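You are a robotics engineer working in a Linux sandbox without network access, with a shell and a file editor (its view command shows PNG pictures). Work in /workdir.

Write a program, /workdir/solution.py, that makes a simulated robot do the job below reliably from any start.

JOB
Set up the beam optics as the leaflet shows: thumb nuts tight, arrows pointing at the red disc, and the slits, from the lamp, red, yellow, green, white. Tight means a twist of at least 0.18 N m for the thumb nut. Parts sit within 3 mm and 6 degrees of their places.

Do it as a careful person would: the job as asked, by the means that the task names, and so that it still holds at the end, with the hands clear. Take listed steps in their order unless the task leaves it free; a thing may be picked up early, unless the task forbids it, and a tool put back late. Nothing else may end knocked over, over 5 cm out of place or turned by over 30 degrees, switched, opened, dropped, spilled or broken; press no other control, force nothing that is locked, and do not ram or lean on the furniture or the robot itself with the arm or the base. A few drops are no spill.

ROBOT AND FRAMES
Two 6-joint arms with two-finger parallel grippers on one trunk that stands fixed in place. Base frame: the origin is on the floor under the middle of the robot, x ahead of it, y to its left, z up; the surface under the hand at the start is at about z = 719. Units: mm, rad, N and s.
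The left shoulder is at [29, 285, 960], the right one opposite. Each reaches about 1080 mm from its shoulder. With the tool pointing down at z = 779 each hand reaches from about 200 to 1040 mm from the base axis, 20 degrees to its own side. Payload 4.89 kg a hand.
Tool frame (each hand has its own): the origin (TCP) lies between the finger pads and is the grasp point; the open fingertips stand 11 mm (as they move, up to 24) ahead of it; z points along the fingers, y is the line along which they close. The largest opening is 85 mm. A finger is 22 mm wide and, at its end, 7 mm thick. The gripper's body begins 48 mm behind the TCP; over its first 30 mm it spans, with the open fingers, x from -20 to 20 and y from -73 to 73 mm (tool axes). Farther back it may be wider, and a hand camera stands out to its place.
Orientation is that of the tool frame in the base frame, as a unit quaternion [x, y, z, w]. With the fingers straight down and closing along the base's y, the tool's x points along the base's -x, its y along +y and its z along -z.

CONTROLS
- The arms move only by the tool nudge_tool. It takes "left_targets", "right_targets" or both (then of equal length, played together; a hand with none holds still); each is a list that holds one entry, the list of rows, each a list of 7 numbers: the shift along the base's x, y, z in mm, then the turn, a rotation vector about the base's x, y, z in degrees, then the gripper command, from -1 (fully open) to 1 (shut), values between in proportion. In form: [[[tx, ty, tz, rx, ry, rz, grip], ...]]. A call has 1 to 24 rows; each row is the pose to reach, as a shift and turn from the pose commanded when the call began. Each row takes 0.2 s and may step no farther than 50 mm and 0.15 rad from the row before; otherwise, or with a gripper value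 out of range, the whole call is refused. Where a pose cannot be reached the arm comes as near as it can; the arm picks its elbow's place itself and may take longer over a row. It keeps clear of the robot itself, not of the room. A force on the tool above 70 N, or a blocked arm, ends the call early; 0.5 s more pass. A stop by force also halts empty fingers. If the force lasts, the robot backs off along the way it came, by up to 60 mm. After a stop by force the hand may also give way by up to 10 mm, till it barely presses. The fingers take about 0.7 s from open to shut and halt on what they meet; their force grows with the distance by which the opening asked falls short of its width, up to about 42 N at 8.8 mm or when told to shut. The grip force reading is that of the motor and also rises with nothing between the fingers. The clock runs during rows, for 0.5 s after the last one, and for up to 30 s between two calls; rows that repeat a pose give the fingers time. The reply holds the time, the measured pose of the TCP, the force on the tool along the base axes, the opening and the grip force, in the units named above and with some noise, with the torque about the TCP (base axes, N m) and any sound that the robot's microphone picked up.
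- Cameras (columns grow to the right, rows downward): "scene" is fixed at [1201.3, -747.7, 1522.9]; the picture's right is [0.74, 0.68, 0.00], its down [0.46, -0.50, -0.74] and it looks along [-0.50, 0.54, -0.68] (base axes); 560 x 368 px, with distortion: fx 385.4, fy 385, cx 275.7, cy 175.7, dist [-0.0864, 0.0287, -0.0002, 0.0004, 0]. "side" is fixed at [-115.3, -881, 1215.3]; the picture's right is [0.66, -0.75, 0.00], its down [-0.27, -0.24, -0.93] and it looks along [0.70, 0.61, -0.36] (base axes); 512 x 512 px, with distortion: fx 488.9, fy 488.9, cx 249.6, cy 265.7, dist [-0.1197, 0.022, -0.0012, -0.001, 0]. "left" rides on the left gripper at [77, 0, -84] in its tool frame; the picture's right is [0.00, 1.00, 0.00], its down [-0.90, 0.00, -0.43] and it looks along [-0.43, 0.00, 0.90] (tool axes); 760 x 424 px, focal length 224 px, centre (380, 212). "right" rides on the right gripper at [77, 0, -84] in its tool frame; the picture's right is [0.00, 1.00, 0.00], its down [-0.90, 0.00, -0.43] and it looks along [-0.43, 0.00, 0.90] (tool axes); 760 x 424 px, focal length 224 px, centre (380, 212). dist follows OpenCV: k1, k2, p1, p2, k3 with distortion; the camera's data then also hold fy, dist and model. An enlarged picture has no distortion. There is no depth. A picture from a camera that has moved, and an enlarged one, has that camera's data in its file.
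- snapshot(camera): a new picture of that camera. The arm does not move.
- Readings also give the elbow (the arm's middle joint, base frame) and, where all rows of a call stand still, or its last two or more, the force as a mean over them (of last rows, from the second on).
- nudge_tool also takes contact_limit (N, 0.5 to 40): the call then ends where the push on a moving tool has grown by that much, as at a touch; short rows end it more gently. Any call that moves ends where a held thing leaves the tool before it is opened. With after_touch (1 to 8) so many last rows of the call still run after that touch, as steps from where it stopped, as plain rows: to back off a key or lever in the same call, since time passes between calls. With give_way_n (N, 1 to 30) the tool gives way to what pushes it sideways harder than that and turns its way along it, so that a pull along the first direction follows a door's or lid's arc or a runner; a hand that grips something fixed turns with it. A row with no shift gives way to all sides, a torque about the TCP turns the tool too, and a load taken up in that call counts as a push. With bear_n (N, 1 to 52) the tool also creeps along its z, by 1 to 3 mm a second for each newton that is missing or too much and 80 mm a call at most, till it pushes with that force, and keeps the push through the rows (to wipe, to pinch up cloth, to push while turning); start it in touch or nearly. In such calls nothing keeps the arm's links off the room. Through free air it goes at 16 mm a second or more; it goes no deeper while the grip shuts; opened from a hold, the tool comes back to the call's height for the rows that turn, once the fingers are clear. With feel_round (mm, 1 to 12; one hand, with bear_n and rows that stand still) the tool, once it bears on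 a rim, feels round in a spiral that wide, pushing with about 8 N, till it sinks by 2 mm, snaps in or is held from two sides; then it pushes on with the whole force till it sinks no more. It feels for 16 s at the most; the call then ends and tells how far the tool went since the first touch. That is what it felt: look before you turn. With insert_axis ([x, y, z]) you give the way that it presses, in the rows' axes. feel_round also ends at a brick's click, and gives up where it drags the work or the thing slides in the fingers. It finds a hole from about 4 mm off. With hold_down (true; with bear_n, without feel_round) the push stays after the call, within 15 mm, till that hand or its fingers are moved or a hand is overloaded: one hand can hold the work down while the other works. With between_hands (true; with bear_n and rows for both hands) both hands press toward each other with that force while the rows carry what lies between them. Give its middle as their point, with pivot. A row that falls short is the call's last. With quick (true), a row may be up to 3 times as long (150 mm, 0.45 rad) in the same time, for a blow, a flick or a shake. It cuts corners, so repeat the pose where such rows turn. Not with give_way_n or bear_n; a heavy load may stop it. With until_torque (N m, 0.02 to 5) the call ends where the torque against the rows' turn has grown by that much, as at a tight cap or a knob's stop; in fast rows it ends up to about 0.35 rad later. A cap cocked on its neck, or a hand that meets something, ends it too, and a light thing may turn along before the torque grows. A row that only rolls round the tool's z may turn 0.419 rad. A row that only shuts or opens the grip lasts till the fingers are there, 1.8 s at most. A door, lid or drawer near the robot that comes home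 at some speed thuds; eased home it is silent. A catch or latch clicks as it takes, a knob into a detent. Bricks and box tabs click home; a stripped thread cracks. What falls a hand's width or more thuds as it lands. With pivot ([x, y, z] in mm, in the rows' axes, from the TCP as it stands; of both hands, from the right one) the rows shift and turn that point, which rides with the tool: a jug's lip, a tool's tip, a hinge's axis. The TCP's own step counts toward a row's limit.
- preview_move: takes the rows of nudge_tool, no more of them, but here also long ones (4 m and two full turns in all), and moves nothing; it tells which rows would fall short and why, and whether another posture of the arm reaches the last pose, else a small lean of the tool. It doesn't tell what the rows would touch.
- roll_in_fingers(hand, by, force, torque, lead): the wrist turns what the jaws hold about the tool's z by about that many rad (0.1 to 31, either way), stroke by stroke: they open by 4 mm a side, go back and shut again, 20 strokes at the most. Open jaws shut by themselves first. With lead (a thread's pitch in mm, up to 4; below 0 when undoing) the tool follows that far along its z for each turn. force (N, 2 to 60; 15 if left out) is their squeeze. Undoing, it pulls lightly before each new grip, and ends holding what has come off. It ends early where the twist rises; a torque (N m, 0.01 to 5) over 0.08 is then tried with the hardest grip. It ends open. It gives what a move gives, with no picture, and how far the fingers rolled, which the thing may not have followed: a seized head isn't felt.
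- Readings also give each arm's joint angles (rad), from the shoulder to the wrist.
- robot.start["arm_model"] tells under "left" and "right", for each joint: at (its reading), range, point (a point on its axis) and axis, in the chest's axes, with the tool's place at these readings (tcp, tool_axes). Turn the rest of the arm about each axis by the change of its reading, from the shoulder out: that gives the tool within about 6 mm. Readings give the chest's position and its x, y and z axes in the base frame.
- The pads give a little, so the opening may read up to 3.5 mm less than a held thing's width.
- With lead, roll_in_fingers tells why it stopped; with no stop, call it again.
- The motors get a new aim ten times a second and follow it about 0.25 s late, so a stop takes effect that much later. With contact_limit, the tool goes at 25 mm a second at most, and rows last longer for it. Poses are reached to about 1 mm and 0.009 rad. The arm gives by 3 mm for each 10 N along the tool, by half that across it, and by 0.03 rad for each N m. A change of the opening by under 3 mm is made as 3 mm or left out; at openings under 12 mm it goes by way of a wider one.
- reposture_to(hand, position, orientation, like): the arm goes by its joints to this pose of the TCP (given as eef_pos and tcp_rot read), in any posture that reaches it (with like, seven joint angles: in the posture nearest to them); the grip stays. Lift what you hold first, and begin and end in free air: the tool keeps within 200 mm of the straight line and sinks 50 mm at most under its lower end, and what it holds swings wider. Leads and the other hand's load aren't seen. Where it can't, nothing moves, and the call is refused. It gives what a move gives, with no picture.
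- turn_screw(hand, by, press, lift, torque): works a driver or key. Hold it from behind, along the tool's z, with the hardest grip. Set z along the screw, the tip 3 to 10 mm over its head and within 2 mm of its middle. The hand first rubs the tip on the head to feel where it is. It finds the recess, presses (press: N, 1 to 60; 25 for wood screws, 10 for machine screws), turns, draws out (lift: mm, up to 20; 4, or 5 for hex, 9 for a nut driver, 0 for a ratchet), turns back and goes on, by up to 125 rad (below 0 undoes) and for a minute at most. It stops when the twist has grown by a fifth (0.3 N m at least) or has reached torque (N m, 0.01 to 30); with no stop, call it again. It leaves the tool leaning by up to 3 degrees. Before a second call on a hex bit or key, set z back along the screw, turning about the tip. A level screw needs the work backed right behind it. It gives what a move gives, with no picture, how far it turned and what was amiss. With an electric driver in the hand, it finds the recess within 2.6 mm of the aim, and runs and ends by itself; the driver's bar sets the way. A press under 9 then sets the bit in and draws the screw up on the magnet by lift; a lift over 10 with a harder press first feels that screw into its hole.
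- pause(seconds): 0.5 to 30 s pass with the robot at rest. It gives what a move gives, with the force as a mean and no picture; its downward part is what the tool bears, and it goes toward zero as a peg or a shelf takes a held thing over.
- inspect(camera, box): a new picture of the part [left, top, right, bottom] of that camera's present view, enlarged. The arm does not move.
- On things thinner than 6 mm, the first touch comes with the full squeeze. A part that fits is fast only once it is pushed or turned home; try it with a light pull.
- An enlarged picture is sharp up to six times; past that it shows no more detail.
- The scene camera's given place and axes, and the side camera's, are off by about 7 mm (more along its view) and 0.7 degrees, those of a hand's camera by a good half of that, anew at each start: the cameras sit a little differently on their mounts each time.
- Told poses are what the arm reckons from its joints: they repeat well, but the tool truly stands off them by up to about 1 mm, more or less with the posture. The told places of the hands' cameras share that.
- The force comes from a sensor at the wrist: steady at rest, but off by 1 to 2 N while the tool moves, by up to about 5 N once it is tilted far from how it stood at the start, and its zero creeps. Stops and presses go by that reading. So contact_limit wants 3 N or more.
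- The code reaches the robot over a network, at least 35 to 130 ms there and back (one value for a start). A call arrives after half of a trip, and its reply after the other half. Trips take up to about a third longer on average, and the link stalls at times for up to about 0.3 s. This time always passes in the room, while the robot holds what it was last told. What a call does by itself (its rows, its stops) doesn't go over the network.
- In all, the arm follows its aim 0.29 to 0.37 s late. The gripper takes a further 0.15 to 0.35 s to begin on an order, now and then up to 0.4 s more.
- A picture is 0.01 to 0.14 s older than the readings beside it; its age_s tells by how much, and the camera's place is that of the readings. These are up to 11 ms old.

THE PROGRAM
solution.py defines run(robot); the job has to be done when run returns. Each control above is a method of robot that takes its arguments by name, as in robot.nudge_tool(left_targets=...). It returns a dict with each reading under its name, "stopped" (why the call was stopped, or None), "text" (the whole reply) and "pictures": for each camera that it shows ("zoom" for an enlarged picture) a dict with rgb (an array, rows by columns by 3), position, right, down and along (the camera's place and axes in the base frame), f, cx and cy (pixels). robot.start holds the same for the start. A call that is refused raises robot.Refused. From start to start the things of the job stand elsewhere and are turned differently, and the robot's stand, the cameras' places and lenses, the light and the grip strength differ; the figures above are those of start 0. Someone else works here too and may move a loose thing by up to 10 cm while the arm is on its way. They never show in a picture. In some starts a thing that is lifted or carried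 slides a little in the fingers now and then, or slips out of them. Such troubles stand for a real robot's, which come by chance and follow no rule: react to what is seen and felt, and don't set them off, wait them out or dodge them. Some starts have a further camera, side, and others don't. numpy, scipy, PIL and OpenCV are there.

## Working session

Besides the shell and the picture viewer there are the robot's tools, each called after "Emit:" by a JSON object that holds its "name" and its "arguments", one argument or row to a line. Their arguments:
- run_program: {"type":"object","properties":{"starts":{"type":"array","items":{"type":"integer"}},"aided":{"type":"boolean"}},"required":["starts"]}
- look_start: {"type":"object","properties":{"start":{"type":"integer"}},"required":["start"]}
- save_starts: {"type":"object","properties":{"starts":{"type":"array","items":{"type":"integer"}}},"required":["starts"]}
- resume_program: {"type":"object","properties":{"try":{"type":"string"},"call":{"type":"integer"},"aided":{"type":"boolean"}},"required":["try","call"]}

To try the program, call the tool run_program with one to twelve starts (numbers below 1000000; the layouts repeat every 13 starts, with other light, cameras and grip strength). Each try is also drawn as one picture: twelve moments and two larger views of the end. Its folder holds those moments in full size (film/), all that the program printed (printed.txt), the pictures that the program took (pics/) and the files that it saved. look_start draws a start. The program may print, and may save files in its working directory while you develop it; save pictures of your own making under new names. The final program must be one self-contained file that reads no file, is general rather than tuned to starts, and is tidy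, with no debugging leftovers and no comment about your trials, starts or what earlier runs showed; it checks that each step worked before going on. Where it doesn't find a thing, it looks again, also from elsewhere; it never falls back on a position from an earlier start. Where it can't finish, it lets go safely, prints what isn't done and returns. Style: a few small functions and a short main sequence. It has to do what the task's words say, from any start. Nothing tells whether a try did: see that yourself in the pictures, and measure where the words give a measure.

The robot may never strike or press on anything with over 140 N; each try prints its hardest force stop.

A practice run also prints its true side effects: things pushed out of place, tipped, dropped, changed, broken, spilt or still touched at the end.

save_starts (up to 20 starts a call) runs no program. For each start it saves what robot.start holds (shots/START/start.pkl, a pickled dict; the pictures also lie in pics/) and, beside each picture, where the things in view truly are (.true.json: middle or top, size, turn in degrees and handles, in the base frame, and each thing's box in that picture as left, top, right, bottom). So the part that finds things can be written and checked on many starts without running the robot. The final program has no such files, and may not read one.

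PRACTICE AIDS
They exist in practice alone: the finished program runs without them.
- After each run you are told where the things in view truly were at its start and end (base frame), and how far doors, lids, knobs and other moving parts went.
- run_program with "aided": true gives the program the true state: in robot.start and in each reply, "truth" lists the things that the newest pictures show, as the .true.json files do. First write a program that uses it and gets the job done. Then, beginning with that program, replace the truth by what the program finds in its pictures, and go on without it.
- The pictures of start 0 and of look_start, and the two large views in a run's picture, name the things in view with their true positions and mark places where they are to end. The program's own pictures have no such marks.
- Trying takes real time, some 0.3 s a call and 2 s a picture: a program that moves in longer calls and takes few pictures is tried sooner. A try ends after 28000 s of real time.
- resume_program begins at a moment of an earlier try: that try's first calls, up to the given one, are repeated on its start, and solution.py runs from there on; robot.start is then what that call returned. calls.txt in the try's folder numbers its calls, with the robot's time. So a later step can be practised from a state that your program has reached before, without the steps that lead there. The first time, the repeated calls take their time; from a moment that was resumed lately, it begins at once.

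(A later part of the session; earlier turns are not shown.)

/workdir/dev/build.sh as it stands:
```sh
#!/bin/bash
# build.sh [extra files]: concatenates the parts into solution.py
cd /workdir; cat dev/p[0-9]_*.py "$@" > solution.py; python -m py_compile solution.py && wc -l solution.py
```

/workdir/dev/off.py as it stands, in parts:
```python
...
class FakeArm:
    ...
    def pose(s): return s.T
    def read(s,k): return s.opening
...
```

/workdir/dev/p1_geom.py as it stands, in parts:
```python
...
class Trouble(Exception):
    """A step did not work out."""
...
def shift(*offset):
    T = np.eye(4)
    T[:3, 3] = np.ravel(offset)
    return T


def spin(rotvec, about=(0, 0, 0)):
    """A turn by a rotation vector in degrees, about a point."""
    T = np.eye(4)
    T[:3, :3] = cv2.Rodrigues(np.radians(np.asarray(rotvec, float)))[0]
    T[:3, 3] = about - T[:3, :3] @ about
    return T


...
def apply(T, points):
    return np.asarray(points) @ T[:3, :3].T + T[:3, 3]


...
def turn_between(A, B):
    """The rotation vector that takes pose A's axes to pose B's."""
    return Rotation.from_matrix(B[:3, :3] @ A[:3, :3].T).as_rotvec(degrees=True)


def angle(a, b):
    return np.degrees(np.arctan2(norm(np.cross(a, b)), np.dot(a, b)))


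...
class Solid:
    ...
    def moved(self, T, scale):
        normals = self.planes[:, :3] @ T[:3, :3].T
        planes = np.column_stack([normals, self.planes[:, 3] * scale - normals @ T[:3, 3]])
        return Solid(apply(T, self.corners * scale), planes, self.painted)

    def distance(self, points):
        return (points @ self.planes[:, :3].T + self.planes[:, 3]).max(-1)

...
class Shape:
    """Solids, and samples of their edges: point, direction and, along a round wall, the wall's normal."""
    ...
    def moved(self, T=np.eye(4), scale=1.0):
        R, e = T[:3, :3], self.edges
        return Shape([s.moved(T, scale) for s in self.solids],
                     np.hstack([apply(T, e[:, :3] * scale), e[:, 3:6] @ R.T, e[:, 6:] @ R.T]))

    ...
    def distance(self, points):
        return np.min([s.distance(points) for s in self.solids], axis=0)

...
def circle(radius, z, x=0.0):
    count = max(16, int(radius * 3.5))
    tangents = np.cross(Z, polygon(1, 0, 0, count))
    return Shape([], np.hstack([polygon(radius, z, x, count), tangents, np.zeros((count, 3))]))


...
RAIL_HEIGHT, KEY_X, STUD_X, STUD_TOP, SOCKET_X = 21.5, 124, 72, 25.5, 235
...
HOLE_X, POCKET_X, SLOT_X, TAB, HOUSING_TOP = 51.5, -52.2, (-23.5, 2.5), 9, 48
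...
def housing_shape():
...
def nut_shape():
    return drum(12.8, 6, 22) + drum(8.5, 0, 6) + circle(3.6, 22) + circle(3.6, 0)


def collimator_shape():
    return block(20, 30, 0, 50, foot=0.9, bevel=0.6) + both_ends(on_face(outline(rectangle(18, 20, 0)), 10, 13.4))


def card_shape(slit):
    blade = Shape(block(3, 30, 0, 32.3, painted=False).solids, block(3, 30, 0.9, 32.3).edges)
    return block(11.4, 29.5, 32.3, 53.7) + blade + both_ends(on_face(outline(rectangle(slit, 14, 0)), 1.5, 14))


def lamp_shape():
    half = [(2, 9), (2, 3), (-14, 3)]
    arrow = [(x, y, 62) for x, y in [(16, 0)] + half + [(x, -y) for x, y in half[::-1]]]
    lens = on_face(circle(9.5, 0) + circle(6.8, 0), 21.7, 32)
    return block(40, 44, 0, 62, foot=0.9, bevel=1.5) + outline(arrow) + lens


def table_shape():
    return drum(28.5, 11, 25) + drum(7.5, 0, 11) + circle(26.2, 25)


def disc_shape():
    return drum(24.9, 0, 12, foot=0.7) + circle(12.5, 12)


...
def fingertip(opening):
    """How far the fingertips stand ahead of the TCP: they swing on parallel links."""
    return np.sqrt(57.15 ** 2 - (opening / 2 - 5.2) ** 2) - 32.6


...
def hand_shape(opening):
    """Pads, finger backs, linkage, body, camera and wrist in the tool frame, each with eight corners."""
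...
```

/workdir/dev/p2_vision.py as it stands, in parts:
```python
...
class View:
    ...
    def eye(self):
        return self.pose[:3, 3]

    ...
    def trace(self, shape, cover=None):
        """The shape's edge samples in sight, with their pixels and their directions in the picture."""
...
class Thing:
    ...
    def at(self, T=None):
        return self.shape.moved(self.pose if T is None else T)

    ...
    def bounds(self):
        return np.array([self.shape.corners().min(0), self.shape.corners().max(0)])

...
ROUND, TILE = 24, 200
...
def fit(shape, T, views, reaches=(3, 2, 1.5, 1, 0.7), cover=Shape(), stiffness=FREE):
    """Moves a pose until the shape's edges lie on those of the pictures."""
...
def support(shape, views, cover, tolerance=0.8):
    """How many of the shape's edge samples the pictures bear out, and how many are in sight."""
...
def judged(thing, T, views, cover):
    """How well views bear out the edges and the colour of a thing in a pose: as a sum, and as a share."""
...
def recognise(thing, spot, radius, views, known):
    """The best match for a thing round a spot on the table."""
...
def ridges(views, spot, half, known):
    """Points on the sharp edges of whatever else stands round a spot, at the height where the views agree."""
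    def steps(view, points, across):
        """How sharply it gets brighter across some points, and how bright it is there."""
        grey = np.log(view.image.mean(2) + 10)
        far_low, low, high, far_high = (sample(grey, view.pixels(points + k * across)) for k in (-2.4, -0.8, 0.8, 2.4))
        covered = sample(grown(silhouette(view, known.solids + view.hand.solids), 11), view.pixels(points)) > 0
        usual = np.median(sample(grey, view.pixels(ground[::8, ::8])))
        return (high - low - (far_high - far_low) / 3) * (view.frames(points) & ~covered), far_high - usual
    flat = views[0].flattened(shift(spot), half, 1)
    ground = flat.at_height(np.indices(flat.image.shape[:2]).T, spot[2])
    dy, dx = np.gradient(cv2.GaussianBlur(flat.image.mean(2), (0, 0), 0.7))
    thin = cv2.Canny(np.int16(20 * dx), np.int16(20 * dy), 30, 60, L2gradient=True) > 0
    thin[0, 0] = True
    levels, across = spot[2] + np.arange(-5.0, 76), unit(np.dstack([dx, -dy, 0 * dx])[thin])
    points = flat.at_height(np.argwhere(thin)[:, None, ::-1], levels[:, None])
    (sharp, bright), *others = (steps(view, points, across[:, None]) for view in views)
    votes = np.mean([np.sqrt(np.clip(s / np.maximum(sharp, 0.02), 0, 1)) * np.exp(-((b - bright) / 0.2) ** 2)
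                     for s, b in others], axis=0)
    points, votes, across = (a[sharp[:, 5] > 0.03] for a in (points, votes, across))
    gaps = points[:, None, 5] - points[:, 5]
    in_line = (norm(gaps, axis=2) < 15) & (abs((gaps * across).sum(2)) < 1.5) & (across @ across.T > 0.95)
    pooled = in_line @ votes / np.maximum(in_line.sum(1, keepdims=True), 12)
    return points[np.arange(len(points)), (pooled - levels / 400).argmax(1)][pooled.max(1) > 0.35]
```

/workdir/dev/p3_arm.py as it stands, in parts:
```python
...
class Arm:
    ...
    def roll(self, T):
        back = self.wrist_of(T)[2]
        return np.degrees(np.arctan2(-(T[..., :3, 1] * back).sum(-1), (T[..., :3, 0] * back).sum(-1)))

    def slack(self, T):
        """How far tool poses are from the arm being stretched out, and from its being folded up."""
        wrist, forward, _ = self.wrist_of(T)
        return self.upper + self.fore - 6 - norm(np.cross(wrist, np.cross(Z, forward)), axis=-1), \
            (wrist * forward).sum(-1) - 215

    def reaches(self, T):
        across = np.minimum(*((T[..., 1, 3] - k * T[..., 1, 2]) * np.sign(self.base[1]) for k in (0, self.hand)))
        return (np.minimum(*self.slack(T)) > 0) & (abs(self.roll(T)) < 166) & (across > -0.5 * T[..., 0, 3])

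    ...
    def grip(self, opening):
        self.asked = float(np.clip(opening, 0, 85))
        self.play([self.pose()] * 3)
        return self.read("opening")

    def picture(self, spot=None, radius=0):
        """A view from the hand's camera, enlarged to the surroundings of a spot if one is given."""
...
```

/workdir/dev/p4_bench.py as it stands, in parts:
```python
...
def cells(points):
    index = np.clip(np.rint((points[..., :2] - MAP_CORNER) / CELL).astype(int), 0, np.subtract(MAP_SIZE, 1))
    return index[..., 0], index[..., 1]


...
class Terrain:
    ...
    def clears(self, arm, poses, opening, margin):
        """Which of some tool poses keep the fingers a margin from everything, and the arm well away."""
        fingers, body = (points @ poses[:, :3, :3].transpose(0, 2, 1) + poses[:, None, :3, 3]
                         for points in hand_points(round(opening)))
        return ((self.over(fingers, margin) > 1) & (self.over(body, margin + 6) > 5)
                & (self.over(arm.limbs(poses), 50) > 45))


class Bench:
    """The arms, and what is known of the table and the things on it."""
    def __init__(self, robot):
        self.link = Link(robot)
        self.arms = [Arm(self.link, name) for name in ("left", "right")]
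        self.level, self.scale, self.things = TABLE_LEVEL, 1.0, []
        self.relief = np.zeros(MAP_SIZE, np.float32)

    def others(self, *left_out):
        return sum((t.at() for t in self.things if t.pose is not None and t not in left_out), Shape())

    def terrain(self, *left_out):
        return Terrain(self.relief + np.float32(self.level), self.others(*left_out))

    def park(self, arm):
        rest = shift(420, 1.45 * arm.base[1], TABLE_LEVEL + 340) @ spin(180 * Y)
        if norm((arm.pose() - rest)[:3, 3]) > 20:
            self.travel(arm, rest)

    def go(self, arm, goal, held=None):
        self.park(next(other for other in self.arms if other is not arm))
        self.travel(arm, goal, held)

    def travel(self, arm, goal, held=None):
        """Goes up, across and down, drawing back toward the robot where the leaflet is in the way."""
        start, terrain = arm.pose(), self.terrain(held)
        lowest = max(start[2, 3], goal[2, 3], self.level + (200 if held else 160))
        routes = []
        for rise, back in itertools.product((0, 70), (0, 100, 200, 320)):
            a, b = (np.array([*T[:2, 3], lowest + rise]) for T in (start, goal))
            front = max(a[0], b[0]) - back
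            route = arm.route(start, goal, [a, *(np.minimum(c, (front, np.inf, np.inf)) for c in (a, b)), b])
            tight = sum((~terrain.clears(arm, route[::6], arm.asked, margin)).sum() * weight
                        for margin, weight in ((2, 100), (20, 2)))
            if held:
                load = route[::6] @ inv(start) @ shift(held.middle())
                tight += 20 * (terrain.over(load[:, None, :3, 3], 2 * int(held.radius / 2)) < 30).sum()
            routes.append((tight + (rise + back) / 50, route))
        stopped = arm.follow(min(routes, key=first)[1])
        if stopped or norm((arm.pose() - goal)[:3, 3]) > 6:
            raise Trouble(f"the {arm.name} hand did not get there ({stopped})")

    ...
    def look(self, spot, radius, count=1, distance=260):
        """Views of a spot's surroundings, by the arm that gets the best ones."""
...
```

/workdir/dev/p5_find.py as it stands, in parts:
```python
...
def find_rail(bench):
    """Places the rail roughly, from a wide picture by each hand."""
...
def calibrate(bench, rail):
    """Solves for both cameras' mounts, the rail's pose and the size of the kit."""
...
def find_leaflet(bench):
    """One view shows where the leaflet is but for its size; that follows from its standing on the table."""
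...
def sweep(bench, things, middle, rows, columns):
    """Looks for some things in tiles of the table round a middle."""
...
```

View /tmp/m.png

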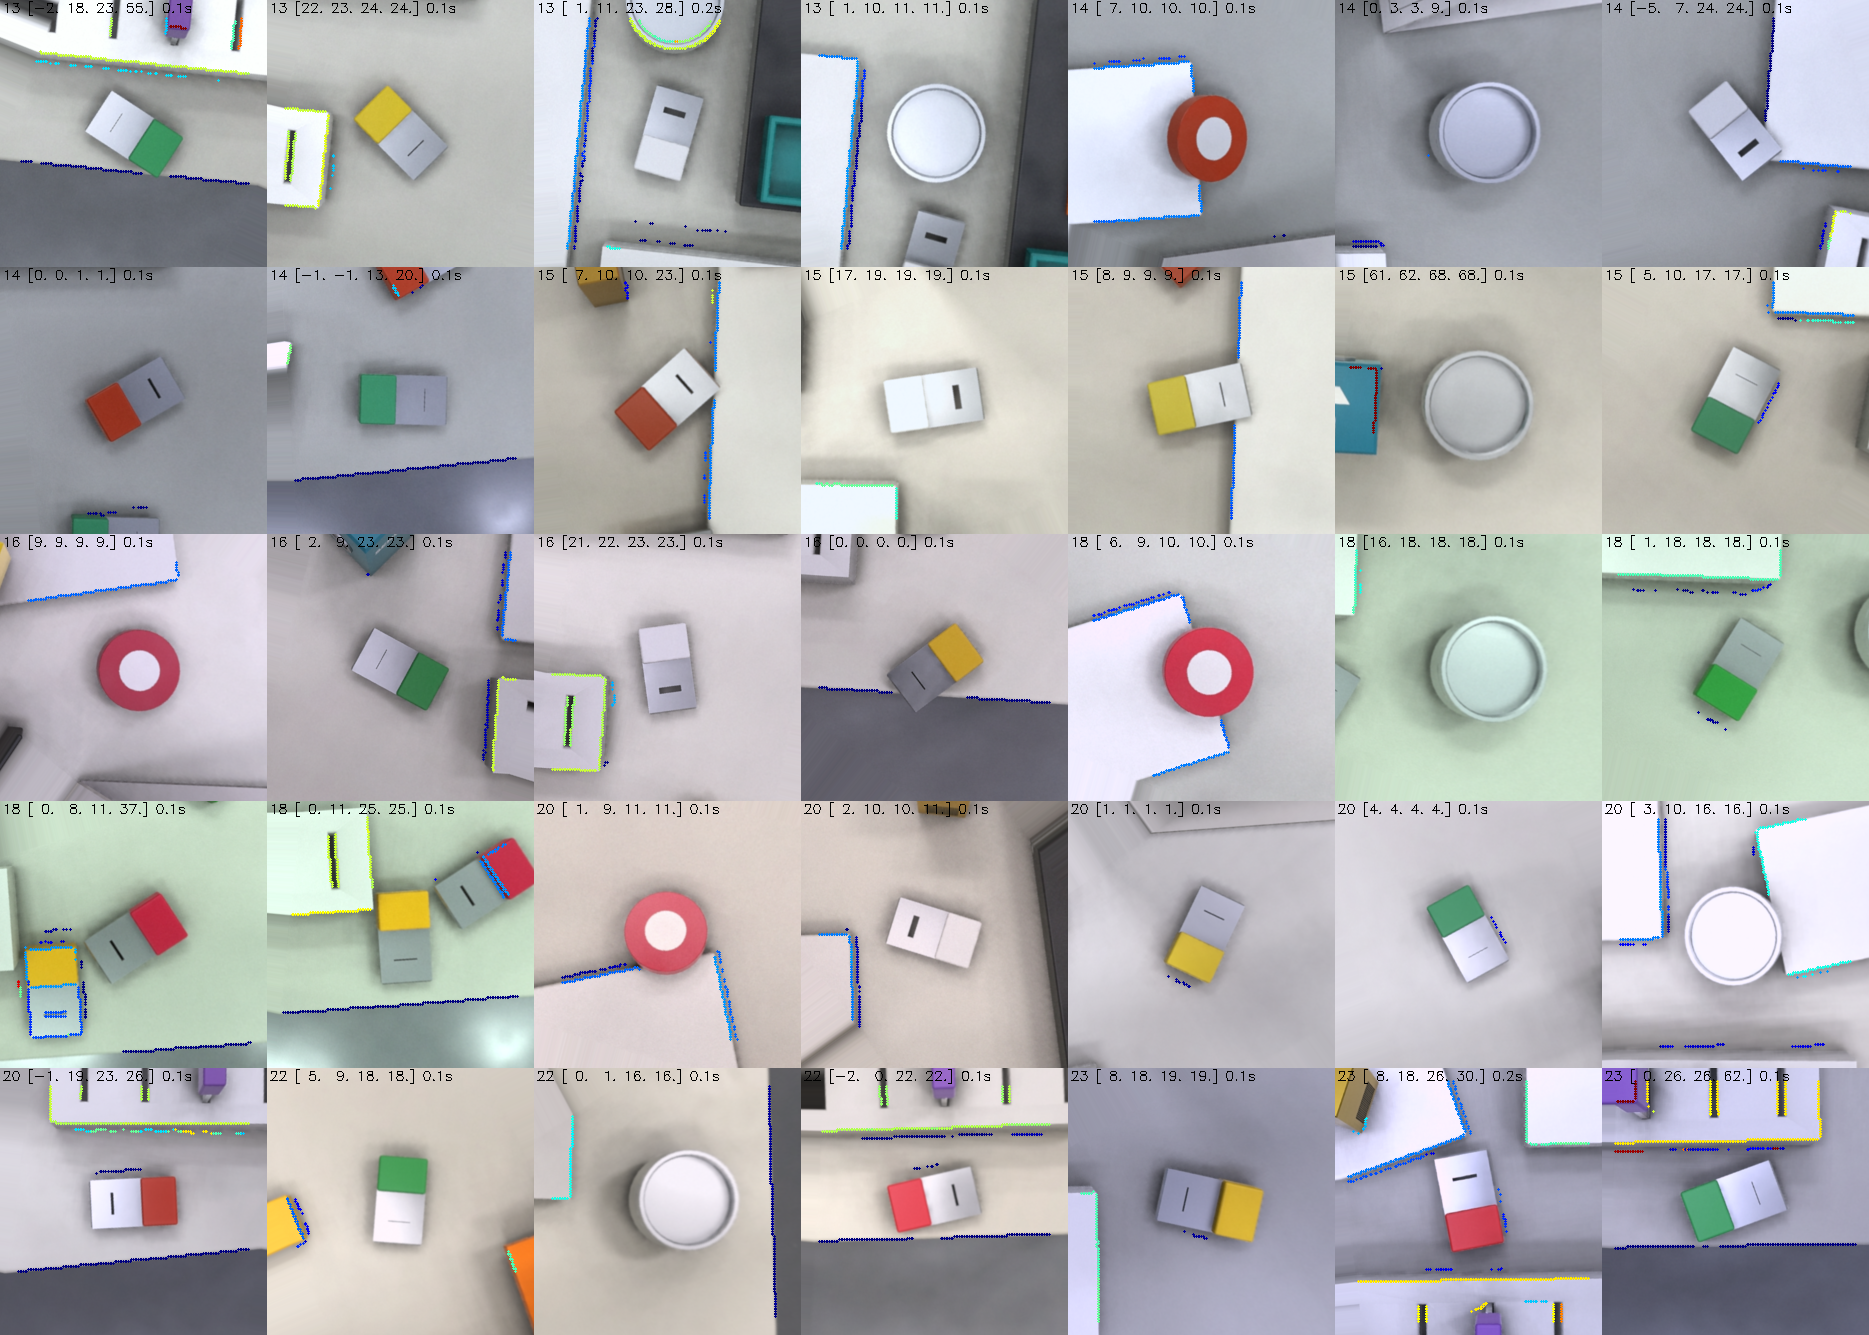

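```bash
cd /workdir && python - <<'E'
s=open('dev/p2_vision.py').read()
s=s.replace("(a[sharp[:, 5] > 0.03] for a in","(a[(sharp[:, 5] > 0.045) & (bright[:, 5] > -0.12)] for a in")
s=s.replace('''    return points[np.arange(len(points)), (pooled - levels / 400).argmax(1)][pooled.max(1) > 0.35]
''','''    rims, sure = points[np.arange(len(points)), (pooled - levels / 400).argmax(1)], pooled.max(1) > 0.35
    return np.vstack([(rims + inward * across)[sure] for inward in (0.5, 4, 8)])
''').replace('"""Points on the sharp edges of whatever else stands round a spot, at the height where the views agree."""','"""Points along the rims of boards and racks round a spot, at the height where the views agree on them."""')
open('dev/p2_vision.py','w').write(s)
s=open('dev/p4_bench.py').read()
s=s.replace("route[::6], arm.asked, margin","route[::6], max(arm.asked, arm.read(\"opening\")), margin")
s=s.replace('''    def park(self, arm):''','''    def note(self, points):
        """Remembers points on something that stands on the table."""
        points = points[points[:, 2] > self.level + 6]
        np.maximum.at(self.relief, cells(points), points[:, 2] - self.level)

    def park(self, arm):''')
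open('dev/p4_bench.py','w').write(s)
E
cat >> dev/p5_find.py <<'E'


def survey(bench):
    sweep(bench, [t for t in bench.things[2:] if t not in bench.fitted], bench.rail.pose[:3, 3] - (85, 30, 0), 4, 7)


def examine(bench, part):
    """Looks closely at where a part should be. Tells whether it is there, and notes what stands round it."""
    for _ in range(2):
        middle = part.middle()
        spot, known = np.append(middle[:2], bench.level), bench.others(part)
        views = bench.look(spot + 10 * Z, part.radius + 45, 3)
        match = recognise(part, spot, 40, views, known)
        print(f"  examine {part.name} {match.likeness:.2f}")  # DEBUG
        if match.likeness < 0.4:
            return False
        part.pose = match.pose
        if norm(part.middle() - middle) < 18:
            break
    bench.relief[:] = 0
    bench.note(ridges(views, spot, part.radius + 50, bench.others()))
    return match.likeness > 0.58


def locate(bench, part):
    """Finds a part where it was last, or else round there, or else anywhere on the table."""
    if part.pose is not None:
        if examine(bench, part):
            return
        sweep(bench, [part], part.middle(), 2, 2)
        if part.pose is not None and examine(bench, part):
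            return
    survey(bench)
    if part.pose is None or not examine(bench, part):
        raise Trouble("it was not found")
E
cat > dev/p6_plan.py <<'E'


# ---------------------------------------------------------------- parts and grasps

@dataclass(eq=False)
class Part(Thing):
    """A thing that has a seat on a host, into which it goes down by some depth."""
    host: Thing = None
    seat: np.ndarray = None
    depth: float = 0.0
    threaded: bool = False

    @cached_property
    def grasps(self):
        """Tool poses in the part's frame, the widths that they grip, and how poorly they hold."""
        corners, solids = self.shape.corners(), self.shape.solids
        balance = np.average([s.corners.mean(0) for s in solids], 0, [ConvexHull(s.corners).volume for s in solids])
        frames = [spin(yaw * Z) for yaw in range(0, 360, 15 if self.turns == ROUND else 90)]
        frames += [] if self.turns == ROUND else [spin(90 * X), spin(-90 * X)]
        offsets = [0] if self.turns == ROUND else [0, 4, -4, 8, -8, 13, -13, 20, -20, 30, -30]
        tips = np.array(list(itertools.product(offsets, [0], np.arange(6, 38, 1.5))))
        pad, found = np.array(list(itertools.product(range(-10, 11, 2), [0], range(-35, 0, 2)))), []
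        for frame, pitch in itertools.product(frames, range(0, 360, 15)):
            T = shift(balance) @ frame @ spin(pitch * Y)
            seen = Shape(solids).moved(inv(T))
            low, high = seen.corners().min(0), seen.corners().max(0)
            width, ends = high[1] - low[1], tips + (0, (low[1] + high[1]) / 2, low[2])
            if width > 74:
                continue
            touching = [seen.distance(ends[:, None] + pad + side * (width / 2 - 1) * Y) < 0 for side in (-1, 1)]
            areas = 4 * np.min(np.sum(touching, axis=2), axis=0)
            found += [(T @ shift(end - fingertip(width) * Z), width, 3000 / area + abs(end[0]) / 3)
                      for end, area in zip(ends, areas) if area >= 36]
        return [np.array(column) for column in zip(*found)]

    def goal(self, turn=0):
        return self.host.pose @ self.seat @ spin(turn * Z)


def kit(rail, scale):
    """The parts in the leaflet's order."""
    def part(name, shape, colour, turns, host, x, z, depth, yaw=0, threaded=False):
        seat = shift(x * scale, 0, z * scale) @ spin(yaw * Z)
        return Part(name, shape.moved(scale=scale), colour, turns, None, host, seat, depth * scale, threaded)
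    blue = part("blue housing", housing_shape(), "blue", 1, rail, -STUD_X - HOLE_X, 0, STUD_TOP)
    orange = part("orange housing", housing_shape(), "orange", 1, rail, STUD_X + HOLE_X, 0, STUD_TOP, 180)
    nuts = [part(f"thumb nut of the {housing.name}", nut_shape(), "yellow", ROUND, rail, x, TAB, STUD_TOP - TAB, 0, True)
            for housing, x in ((blue, -STUD_X), (orange, STUD_X))]
    collimators = [part(f"collimator of the {housing.name}", collimator_shape(), "yellow", 2, housing, POCKET_X, 20, 28)
                   for housing in (blue, orange)]
    cards = [part(f"{colour} slit card", card_shape(slit), colour, 2, housing, SLOT_X[slot], 20, 28)
             for colour, slit, housing, slot in (("red", 1.9, blue, 0), ("yellow", 0.9, blue, 1),
                                                 ("white", 3.8, orange, 0), ("green", 0.4, orange, 1))]
    lamp = part("lamp", lamp_shape(), "yellow", 1, rail, -SOCKET_X, 2, 11)
    sensor = part("sensor", lamp_shape(), "teal", 1, rail, SOCKET_X, 2, 11, 180)
    table = part("sample table", table_shape(), "white", ROUND, rail, 0, 1, 11)
    disc = part("red disc", disc_shape(), "red", ROUND, rail, 0, 22, 4)
    return [blue, orange, *nuts, *collimators, *cards, lamp, sensor, table, disc]


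Move = namedtuple("Move", "cost arm grasp width goal")
GAP = 5


def grasp_costs(arm, part, T, terrain, wanted=True):
    """What speaks against each grasp of a part in a pose. Without a terrain only the part's ground counts."""
    grasps, widths, weakness = part.grasps
    tools, costs = T @ grasps, np.full(len(grasps), np.inf)
    lean, ground = np.degrees(np.arccos(np.clip(-tools[:, 2, 2], -1, 1))), part.at(T).corners()[:, 2].min()
    for width in np.unique(widths.round()):
        some = np.flatnonzero((widths.round() == width) & (lean < 62) & wanted)
        lowest = (tools[some, 2, :3] @ hand_shape(width).corners().T).min(1) + tools[some, 2, 3]
        some = some[(lowest > ground + 1.2) & arm.reaches(tools[some]) & arm.reaches(shift(0, 0, 50) @ tools[some])]
        costs[some] = (weakness[some] + (lean[some] / 10) ** 2 + lean[some] / 5 + abs(arm.roll(tools[some])) / 30
                       + 150 / (np.minimum(*arm.slack(tools[some])) + 10))
        for margin, cost in ((0, np.inf), (2, 60), (4, 15), (8, 5)) if terrain else ():
            costs[some[~terrain.clears(arm, tools[some], width + 2 * GAP, margin)]] += cost
            some = some[np.isfinite(costs[some])]
    return costs


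def best_move(bench, part, start, goals, terrain, upright=0.0):
    """The best way to take a part to one of some poses in a single grasp."""
    (grasps, widths, _), moves = part.grasps, []
    askew = upright * np.degrees(np.arccos(np.clip(-grasps[:, 2, 2], -1, 1)))
    for arm in bench.arms:
        taking = grasp_costs(arm, part, start, terrain) + askew
        for goal in goals:
            costs = taking + grasp_costs(arm, part, goal, terrain, np.isfinite(taking))
            moves.append(Move(costs.min(), arm, grasps[costs.argmin()], widths[costs.argmin()], goal))
    return min(moves, key=first)


def seating_move(bench, part, start, terrain):
    goals = [part.goal(turn) for turn in range(0, 360, max(30, 360 // part.turns))]
    return best_move(bench, part, start, goals, terrain, 4.0 * part.threaded)
E
cat > dev/p7_skills.py <<'E'


# ---------------------------------------------------------------- handling

ON_TABLE, IN_HAND = np.diag([0.05, 0.05, 30, 30, 30, 0.05]), np.diag([0.3, 0.3, 0.3, 3, 0.1, 3])


def take(bench, part, move):
    """Grips a part and lifts it, after a last look from just above."""
    arm, above = move.arm, shift(0, 0, np.ptp(part.at().corners()[:, 2]) / 2 + 30)
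    arm.asked = move.width + 2 * GAP
    bench.go(arm, above @ part.pose @ move.grasp)
    view, known = arm.picture(part.middle(), part.radius + 10), bench.others(part)
    seen = judged(part, fit(part.shape, part.pose, [view], cover=known, stiffness=ON_TABLE), [view], known)
    print(f"  take {arm.name} cost {move.cost:.0f} lean {angle((part.pose @ move.grasp)[:3, 2], -Z):.0f}/{angle((move.goal @ move.grasp)[:3, 2], -Z):.0f} like {seen.likeness:.2f}", (part.middle(seen.pose) - part.middle()).round(1))  # DEBUG
    if seen.likeness < 0.4:
        raise Trouble("it was no longer there")
    part.pose = seen.pose
    grasp = part.pose @ move.grasp
    arm.move(above @ grasp)
    if arm.move(grasp, 3, contact_limit=4):
        short = arm.pose()[2, 3] - grasp[2, 3]
        print("  touched", short, arm.read("contact_force"))  # DEBUG
        if short > 2.5:
            raise Trouble("the fingers met something")
        arm.move(shift(0, 0, short + 3) @ grasp)
    opening = arm.grip(move.width - 10)
    print(f"  grip {opening - move.width:.1f}", arm.read("contact_force"))  # DEBUG
    if abs(opening + 1.5 - move.width) > 4:
        raise Trouble("the fingers did not close on it")
    hold = inv(arm.pose()) @ part.pose
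    arm.move(shift(0, 0, 25) @ arm.pose(), 7)
    part.pose = arm.pose() @ hold
    return hold


def align(bench, part, arm, hold, seat):
    """Holds a part just over its seat, going by pictures that show them both. Returns how it is held."""
    above = shift(0, 0, part.depth + 7)
    bench.go(arm, shift(0, 0, 15) @ above @ part.host.pose @ seat @ inv(hold), part)
    for _ in range(3):
        part.pose, host = arm.pose() @ hold, part.host
        view = arm.picture(part.middle() - 15 * Z, part.radius + 25)
        seen = judged(part, fit(part.shape, part.pose, [view], (4, 3, 2, 1.5, 1, 0.7), stiffness=0.3 * np.eye(6)), [view], Shape())
        before = host.pose @ seat  # DEBUG
        host.pose = fit(host.shape, host.pose, [view], cover=bench.others(host, host.host if host is not bench.rail else None), stiffness=np.diag([0.05, 0.05, 3, 1e5, 1e5, 0.05]))
        print(f"  align like {seen.likeness:.2f}", (seen.pose - part.pose)[:3, 3].round(1), turn_between(part.pose, seen.pose).round(1), "host", (host.pose @ seat - before)[:3, 3].round(1), support(host.at(), [view], bench.others(host)))  # DEBUG
        dump(view, [part.at(seen.pose), host.at()], part.name)  # DEBUG
        hold = inv(arm.pose()) @ seen.pose
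        start, over = arm.pose(), above @ host.pose @ seat @ inv(hold)
        arm.move(over, 6)
        if norm((over - start)[:3, 3]) < 1.5:
            break
    return hold
E
sed -i 's/self.level, self.scale, self.things = TABLE_LEVEL, 1.0, \[\]/self.level, self.scale, self.rail, self.things, self.fitted = TABLE_LEVEL, 1.0, None, [], []/' dev/p4_bench.py
cat > dev/debug.py <<'E'

import pickle,time
cv2.setNumThreads(1); np.set_printoptions(precision=2,suppress=True,linewidth=200)
DUMPS=[0]
def dump(v,shapes,name):
    im=np.uint8(np.clip(v.image[:,:,::-1],0,255)).copy()
    for sh,col in zip(shapes,[(255,0,255),(0,255,0),(0,255,255)]*9):
        for p in v.trace(sh,Shape())[1]: cv2.circle(im,tuple((p*16).astype(int)),14,col,-1,cv2.LINE_AA,4)
    DUMPS[0]+=1; cv2.imwrite(f'd{DUMPS[0]:03d}_{name.replace(" ","_")[:14]}.jpg',im)
def seed_from_truth(bench,parts,truth):
    names={'blue housing':'blue slit housing','orange housing':'orange slit housing','lamp':'setting lamp','sensor':'light sensor','red disc':'test disc'}
    left=sorted(truth,key=lambda t:-t['centre'][1])
    for p in parts:
        n='thumb nut' if 'nut' in p.name else 'collimator block' if 'coll' in p.name else names.get(p.name,p.name)
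        t=[t for t in left if t['name']==n][0]; left.remove(t)
        p.pose=shift(t['centre'])@spin(t['yaw']*Z)@spin((90 if t['tilt']>45 else 0)*Y)@shift(-p.bounds.mean(0))
E
cat > dev/main_x1.py <<'E'

def rel(part,arm,hold): return apply(inv(part.goal()),(arm.pose()@hold)[:3,3])
def run(robot):
    bench=Bench(robot)
    bench.rail=calibrate(bench,find_rail(bench)); bench.things=[bench.rail,find_leaflet(bench)]
    parts=kit(bench.rail,bench.scale); bench.things+=parts
    seed_from_truth(bench,parts,robot.start['truth'])
    for part in parts:
        print(part.name,bench.link.state['clock']); t0=time.process_time()
        try:
            examine(bench,part)
            move=seating_move(bench,part,part.pose,bench.terrain(part)); arm=move.arm
            if not np.isfinite(move.cost): print('  no plan'); continue
            hold=take(bench,part,move); seat=inv(part.host.pose)@move.goal
            hold=align(bench,part,arm,hold,seat)
            st=arm.move(shift(0,0,-5)@part.host.pose@seat@inv(hold),2,contact_limit=6)
            print('  down',st,rel(part,arm,hold),arm.read('contact_force'),arm.read('moment'),round(time.process_time()-t0))
            if part.threaded:
                for k in range(3):
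                    r=bench.link('roll_in_fingers',hand=arm.name,by=31,torque=0.3,lead=2)
                    print('  roll',r['stopped'],rel(part,arm,hold),{k:v for k,v in r.items() if k not in robot.start and k!='truth'},r['text'][:300] if k==0 else '',r['clock'])
                    if r['stopped']: break
            arm.grip(move.width+2*GAP); arm.move(shift(0,0,40)@arm.pose(),10)
            part.pose=part.goal()
        except Trouble as e: print('  TROUBLE',e)
E
dev/build.sh dev/debug.py dev/main_x1.py
```

```text
1214 solution.py
```

Emit:
{"name": "run_program", "arguments": {
  "starts": [0],
  "aided": true
}}

```text
start 0: the program ran to its end; ended at 988 s after 289 calls; force stops 0; side effects: none; picture: runs/010_start0/film.png
truly, at the start (base frame, mm): optics rail middle [799.0, -132.0, 741.0], turned -96.0 degrees; blue slit housing middle [623.0, -19.0, 742.0], turned 90.0 degrees; collimator block middle [750.0, 350.0, 729.0], turned 22.0 degrees; orange slit housing middle [427.0, -337.0, 742.0], turned -68.0 degrees; collimator block middle [703.0, 3.0, 743.0], turned 162.0 degrees; green slit card middle [614.0, -651.0, 725.0], turned -33.0 degrees; red slit card middle [917.0, -415.0, 725.0], turned -61.0 degrees; white slit card middle [699.0, -335.0, 725.0], turned -106.0 degrees; yellow slit card middle [766.0, -581.0, 725.0], turned 135.0 degrees; setting lamp middle [819.0, 387.0, 748.0], turned -131.0 degrees; light sensor middle [581.0, -162.0, 748.0], turned -63.0 degrees; sample table middle [702.0, -262.0, 731.0], turned -91.0 degrees; test disc middle [918.0, 342.0, 725.0], turned -37.0 degrees; thumb nut middle [781.0, 227.0, 730.0], turned -17.0 degrees; thumb nut middle [548.0, -380.0, 730.0], turned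 21.0 degrees; parts board middle [651.0, 256.0, 725.0], turned -95.0 degrees
truly, at the end (base frame, mm): optics rail middle [799.0, -132.0, 741.0], turned -96.0 degrees; blue slit housing middle [555.0, -11.0, 742.0], turned 82.0 degrees; collimator block middle [750.0, 350.0, 729.0], turned 22.0 degrees; orange slit housing middle [786.0, -248.0, 762.0], turned 84.0 degrees; collimator block middle [781.0, -297.0, 781.0], turned 84.0 degrees; green slit card middle [786.0, -245.0, 783.0], turned -96.0 degrees; red slit card middle [917.0, -415.0, 725.0], turned -61.0 degrees; white slit card middle [783.0, -270.0, 783.0], turned -96.0 degrees; yellow slit card middle [643.0, -44.0, 725.0], turned 100.0 degrees; setting lamp middle [823.0, 88.0, 770.0], turned -96.0 degrees; light sensor middle [775.0, -351.0, 770.0], turned 83.0 degrees; sample table middle [799.0, -131.0, 752.0], turned -97.0 degrees; test disc middle [798.0, -132.0, 765.0], turned -74.0 degrees; thumb nut middle [806.0, -64.0, 759.0], turned 83.0 degrees; thumb nut middle [791.0, -199.0, 759.0], turned 177.0 degrees; leaflet middle [952.0, -63.0, 844.0], turned -96.0 degrees
] (np.int64(223), 226)
  align like 0.78 [-0.5 -0.  -0.2] [-0.   0.4  0.1] host [-0.2  0.2  0.1] (np.int64(221), 223)
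  down stopped in row 20 (right hand): the force on the tool changed by as much as was asked; the commanded pose now lies on the row's line, as far along as the tool got [-0.13  0.1  -0.85] [1.8, -0.1, 0.7] [0.04, 0.18, -0.17] 3
lamp 815.3
  examine lamp 0.94
  take left cost 12 lean 0/0 like 0.92 [ 0.1  0.1 -0. ]
  grip -0.0 [0.1, -0.2, 1.0]
  align like 0.70 [-0.   0.8  0.3] [ 0.2 -0.   0. ] host [-0.1 -1.3 -0.2] (np.int64(507), 538)
  align like 0.66 [ 0.1  0.  -0.1] [0.1 0.  0.1] host [ 0.1  0.  -0.2] (np.int64(470), 494)
  down stopped in row 8 (left hand): the force on the tool changed by as much as was asked; the commanded pose now lies on the row's line, as far along as the tool got [-0.09 -0.06  8.35] [-1.0, 0.3, -1.0] [-0.01, 0.06, 0.03] 4
sensor 859.8
  examine sensor 0.94
  take right cost 14 lean 0/0 like 0.90 [ 1.4 -0.5  0. ]
  grip -0.1 [-0.2, 0.0, 0.5]
  align like 0.50 [-0.9  0.5  0.2] [-0.2  0.1 -0.2] host [0.2 1.4 0. ] (np.int64(175), 198)
  align like 0.59 [-0.2 -0.3  0.4] [-0.1 -0.   0. ] host [-0.1 -0.2  0.1] (np.int64(176), 191)
  down stopped in row 12 (right hand): the force on the tool changed by as much as was asked; the commanded pose now lies on the row's line, as far along as the tool got [-0.14 -0.22  1.01] [-0.4, 0.1, 0.8] [-0.1, -0.05, 0.04] 4
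sample table 911.4
  examine sample table 0.91
  take right cost 33 lean 1/0 like 0.92 [ 0.1 -0.1  0.1]
  grip 0.6 [-0.3, -0.1, 0.5]
  align like 0.86 [-0.5  1.1  0.7] [-0.2  0.  -0. ] host [1.2 0.2 0.2] (np.int64(262), 287)
  align like 0.86 [ 0.1 -0.2  0. ] [-0. -0. -0.] host [-0.3  0.1  0.2] (np.int64(184), 199)
  down stopped in row 8 (right hand): the force on the tool changed by as much as was asked; the commanded pose now lies on the row's line, as far along as the tool got [-0.12 -0.17  8.44] [-0.8, 0.2, -0.3] [-0.05, -0.05, 0.02] 3
red disc 946.4
  examine red disc 0.96
  take left cost 95 lean 14/15 like 0.90 [-0.  -0.8 -0. ]
  grip -0.1 [1.0, -0.8, 1.3]
  align like 0.55 [ 0.2 -0.2 -0.9] [-0.2 -0.1  0. ] host [-0.9 -1.2 -0. ] (np.int64(148), 159)
  align like 0.59 [ 0.3 -0.4  0.6] [-0. -0.  0.] host [ 0.8 -0.3 -0.1] (np.int64(153), 166)
  down stopped in row 9 (left hand): the force on the tool changed by as much as was asked; the commanded pose now lies on the row's line, as far along as the tool got [ 0.28 -0.37  0.69] [0.2, -0.7, 1.5] [0.05, 0.06, 0.0] 2
```

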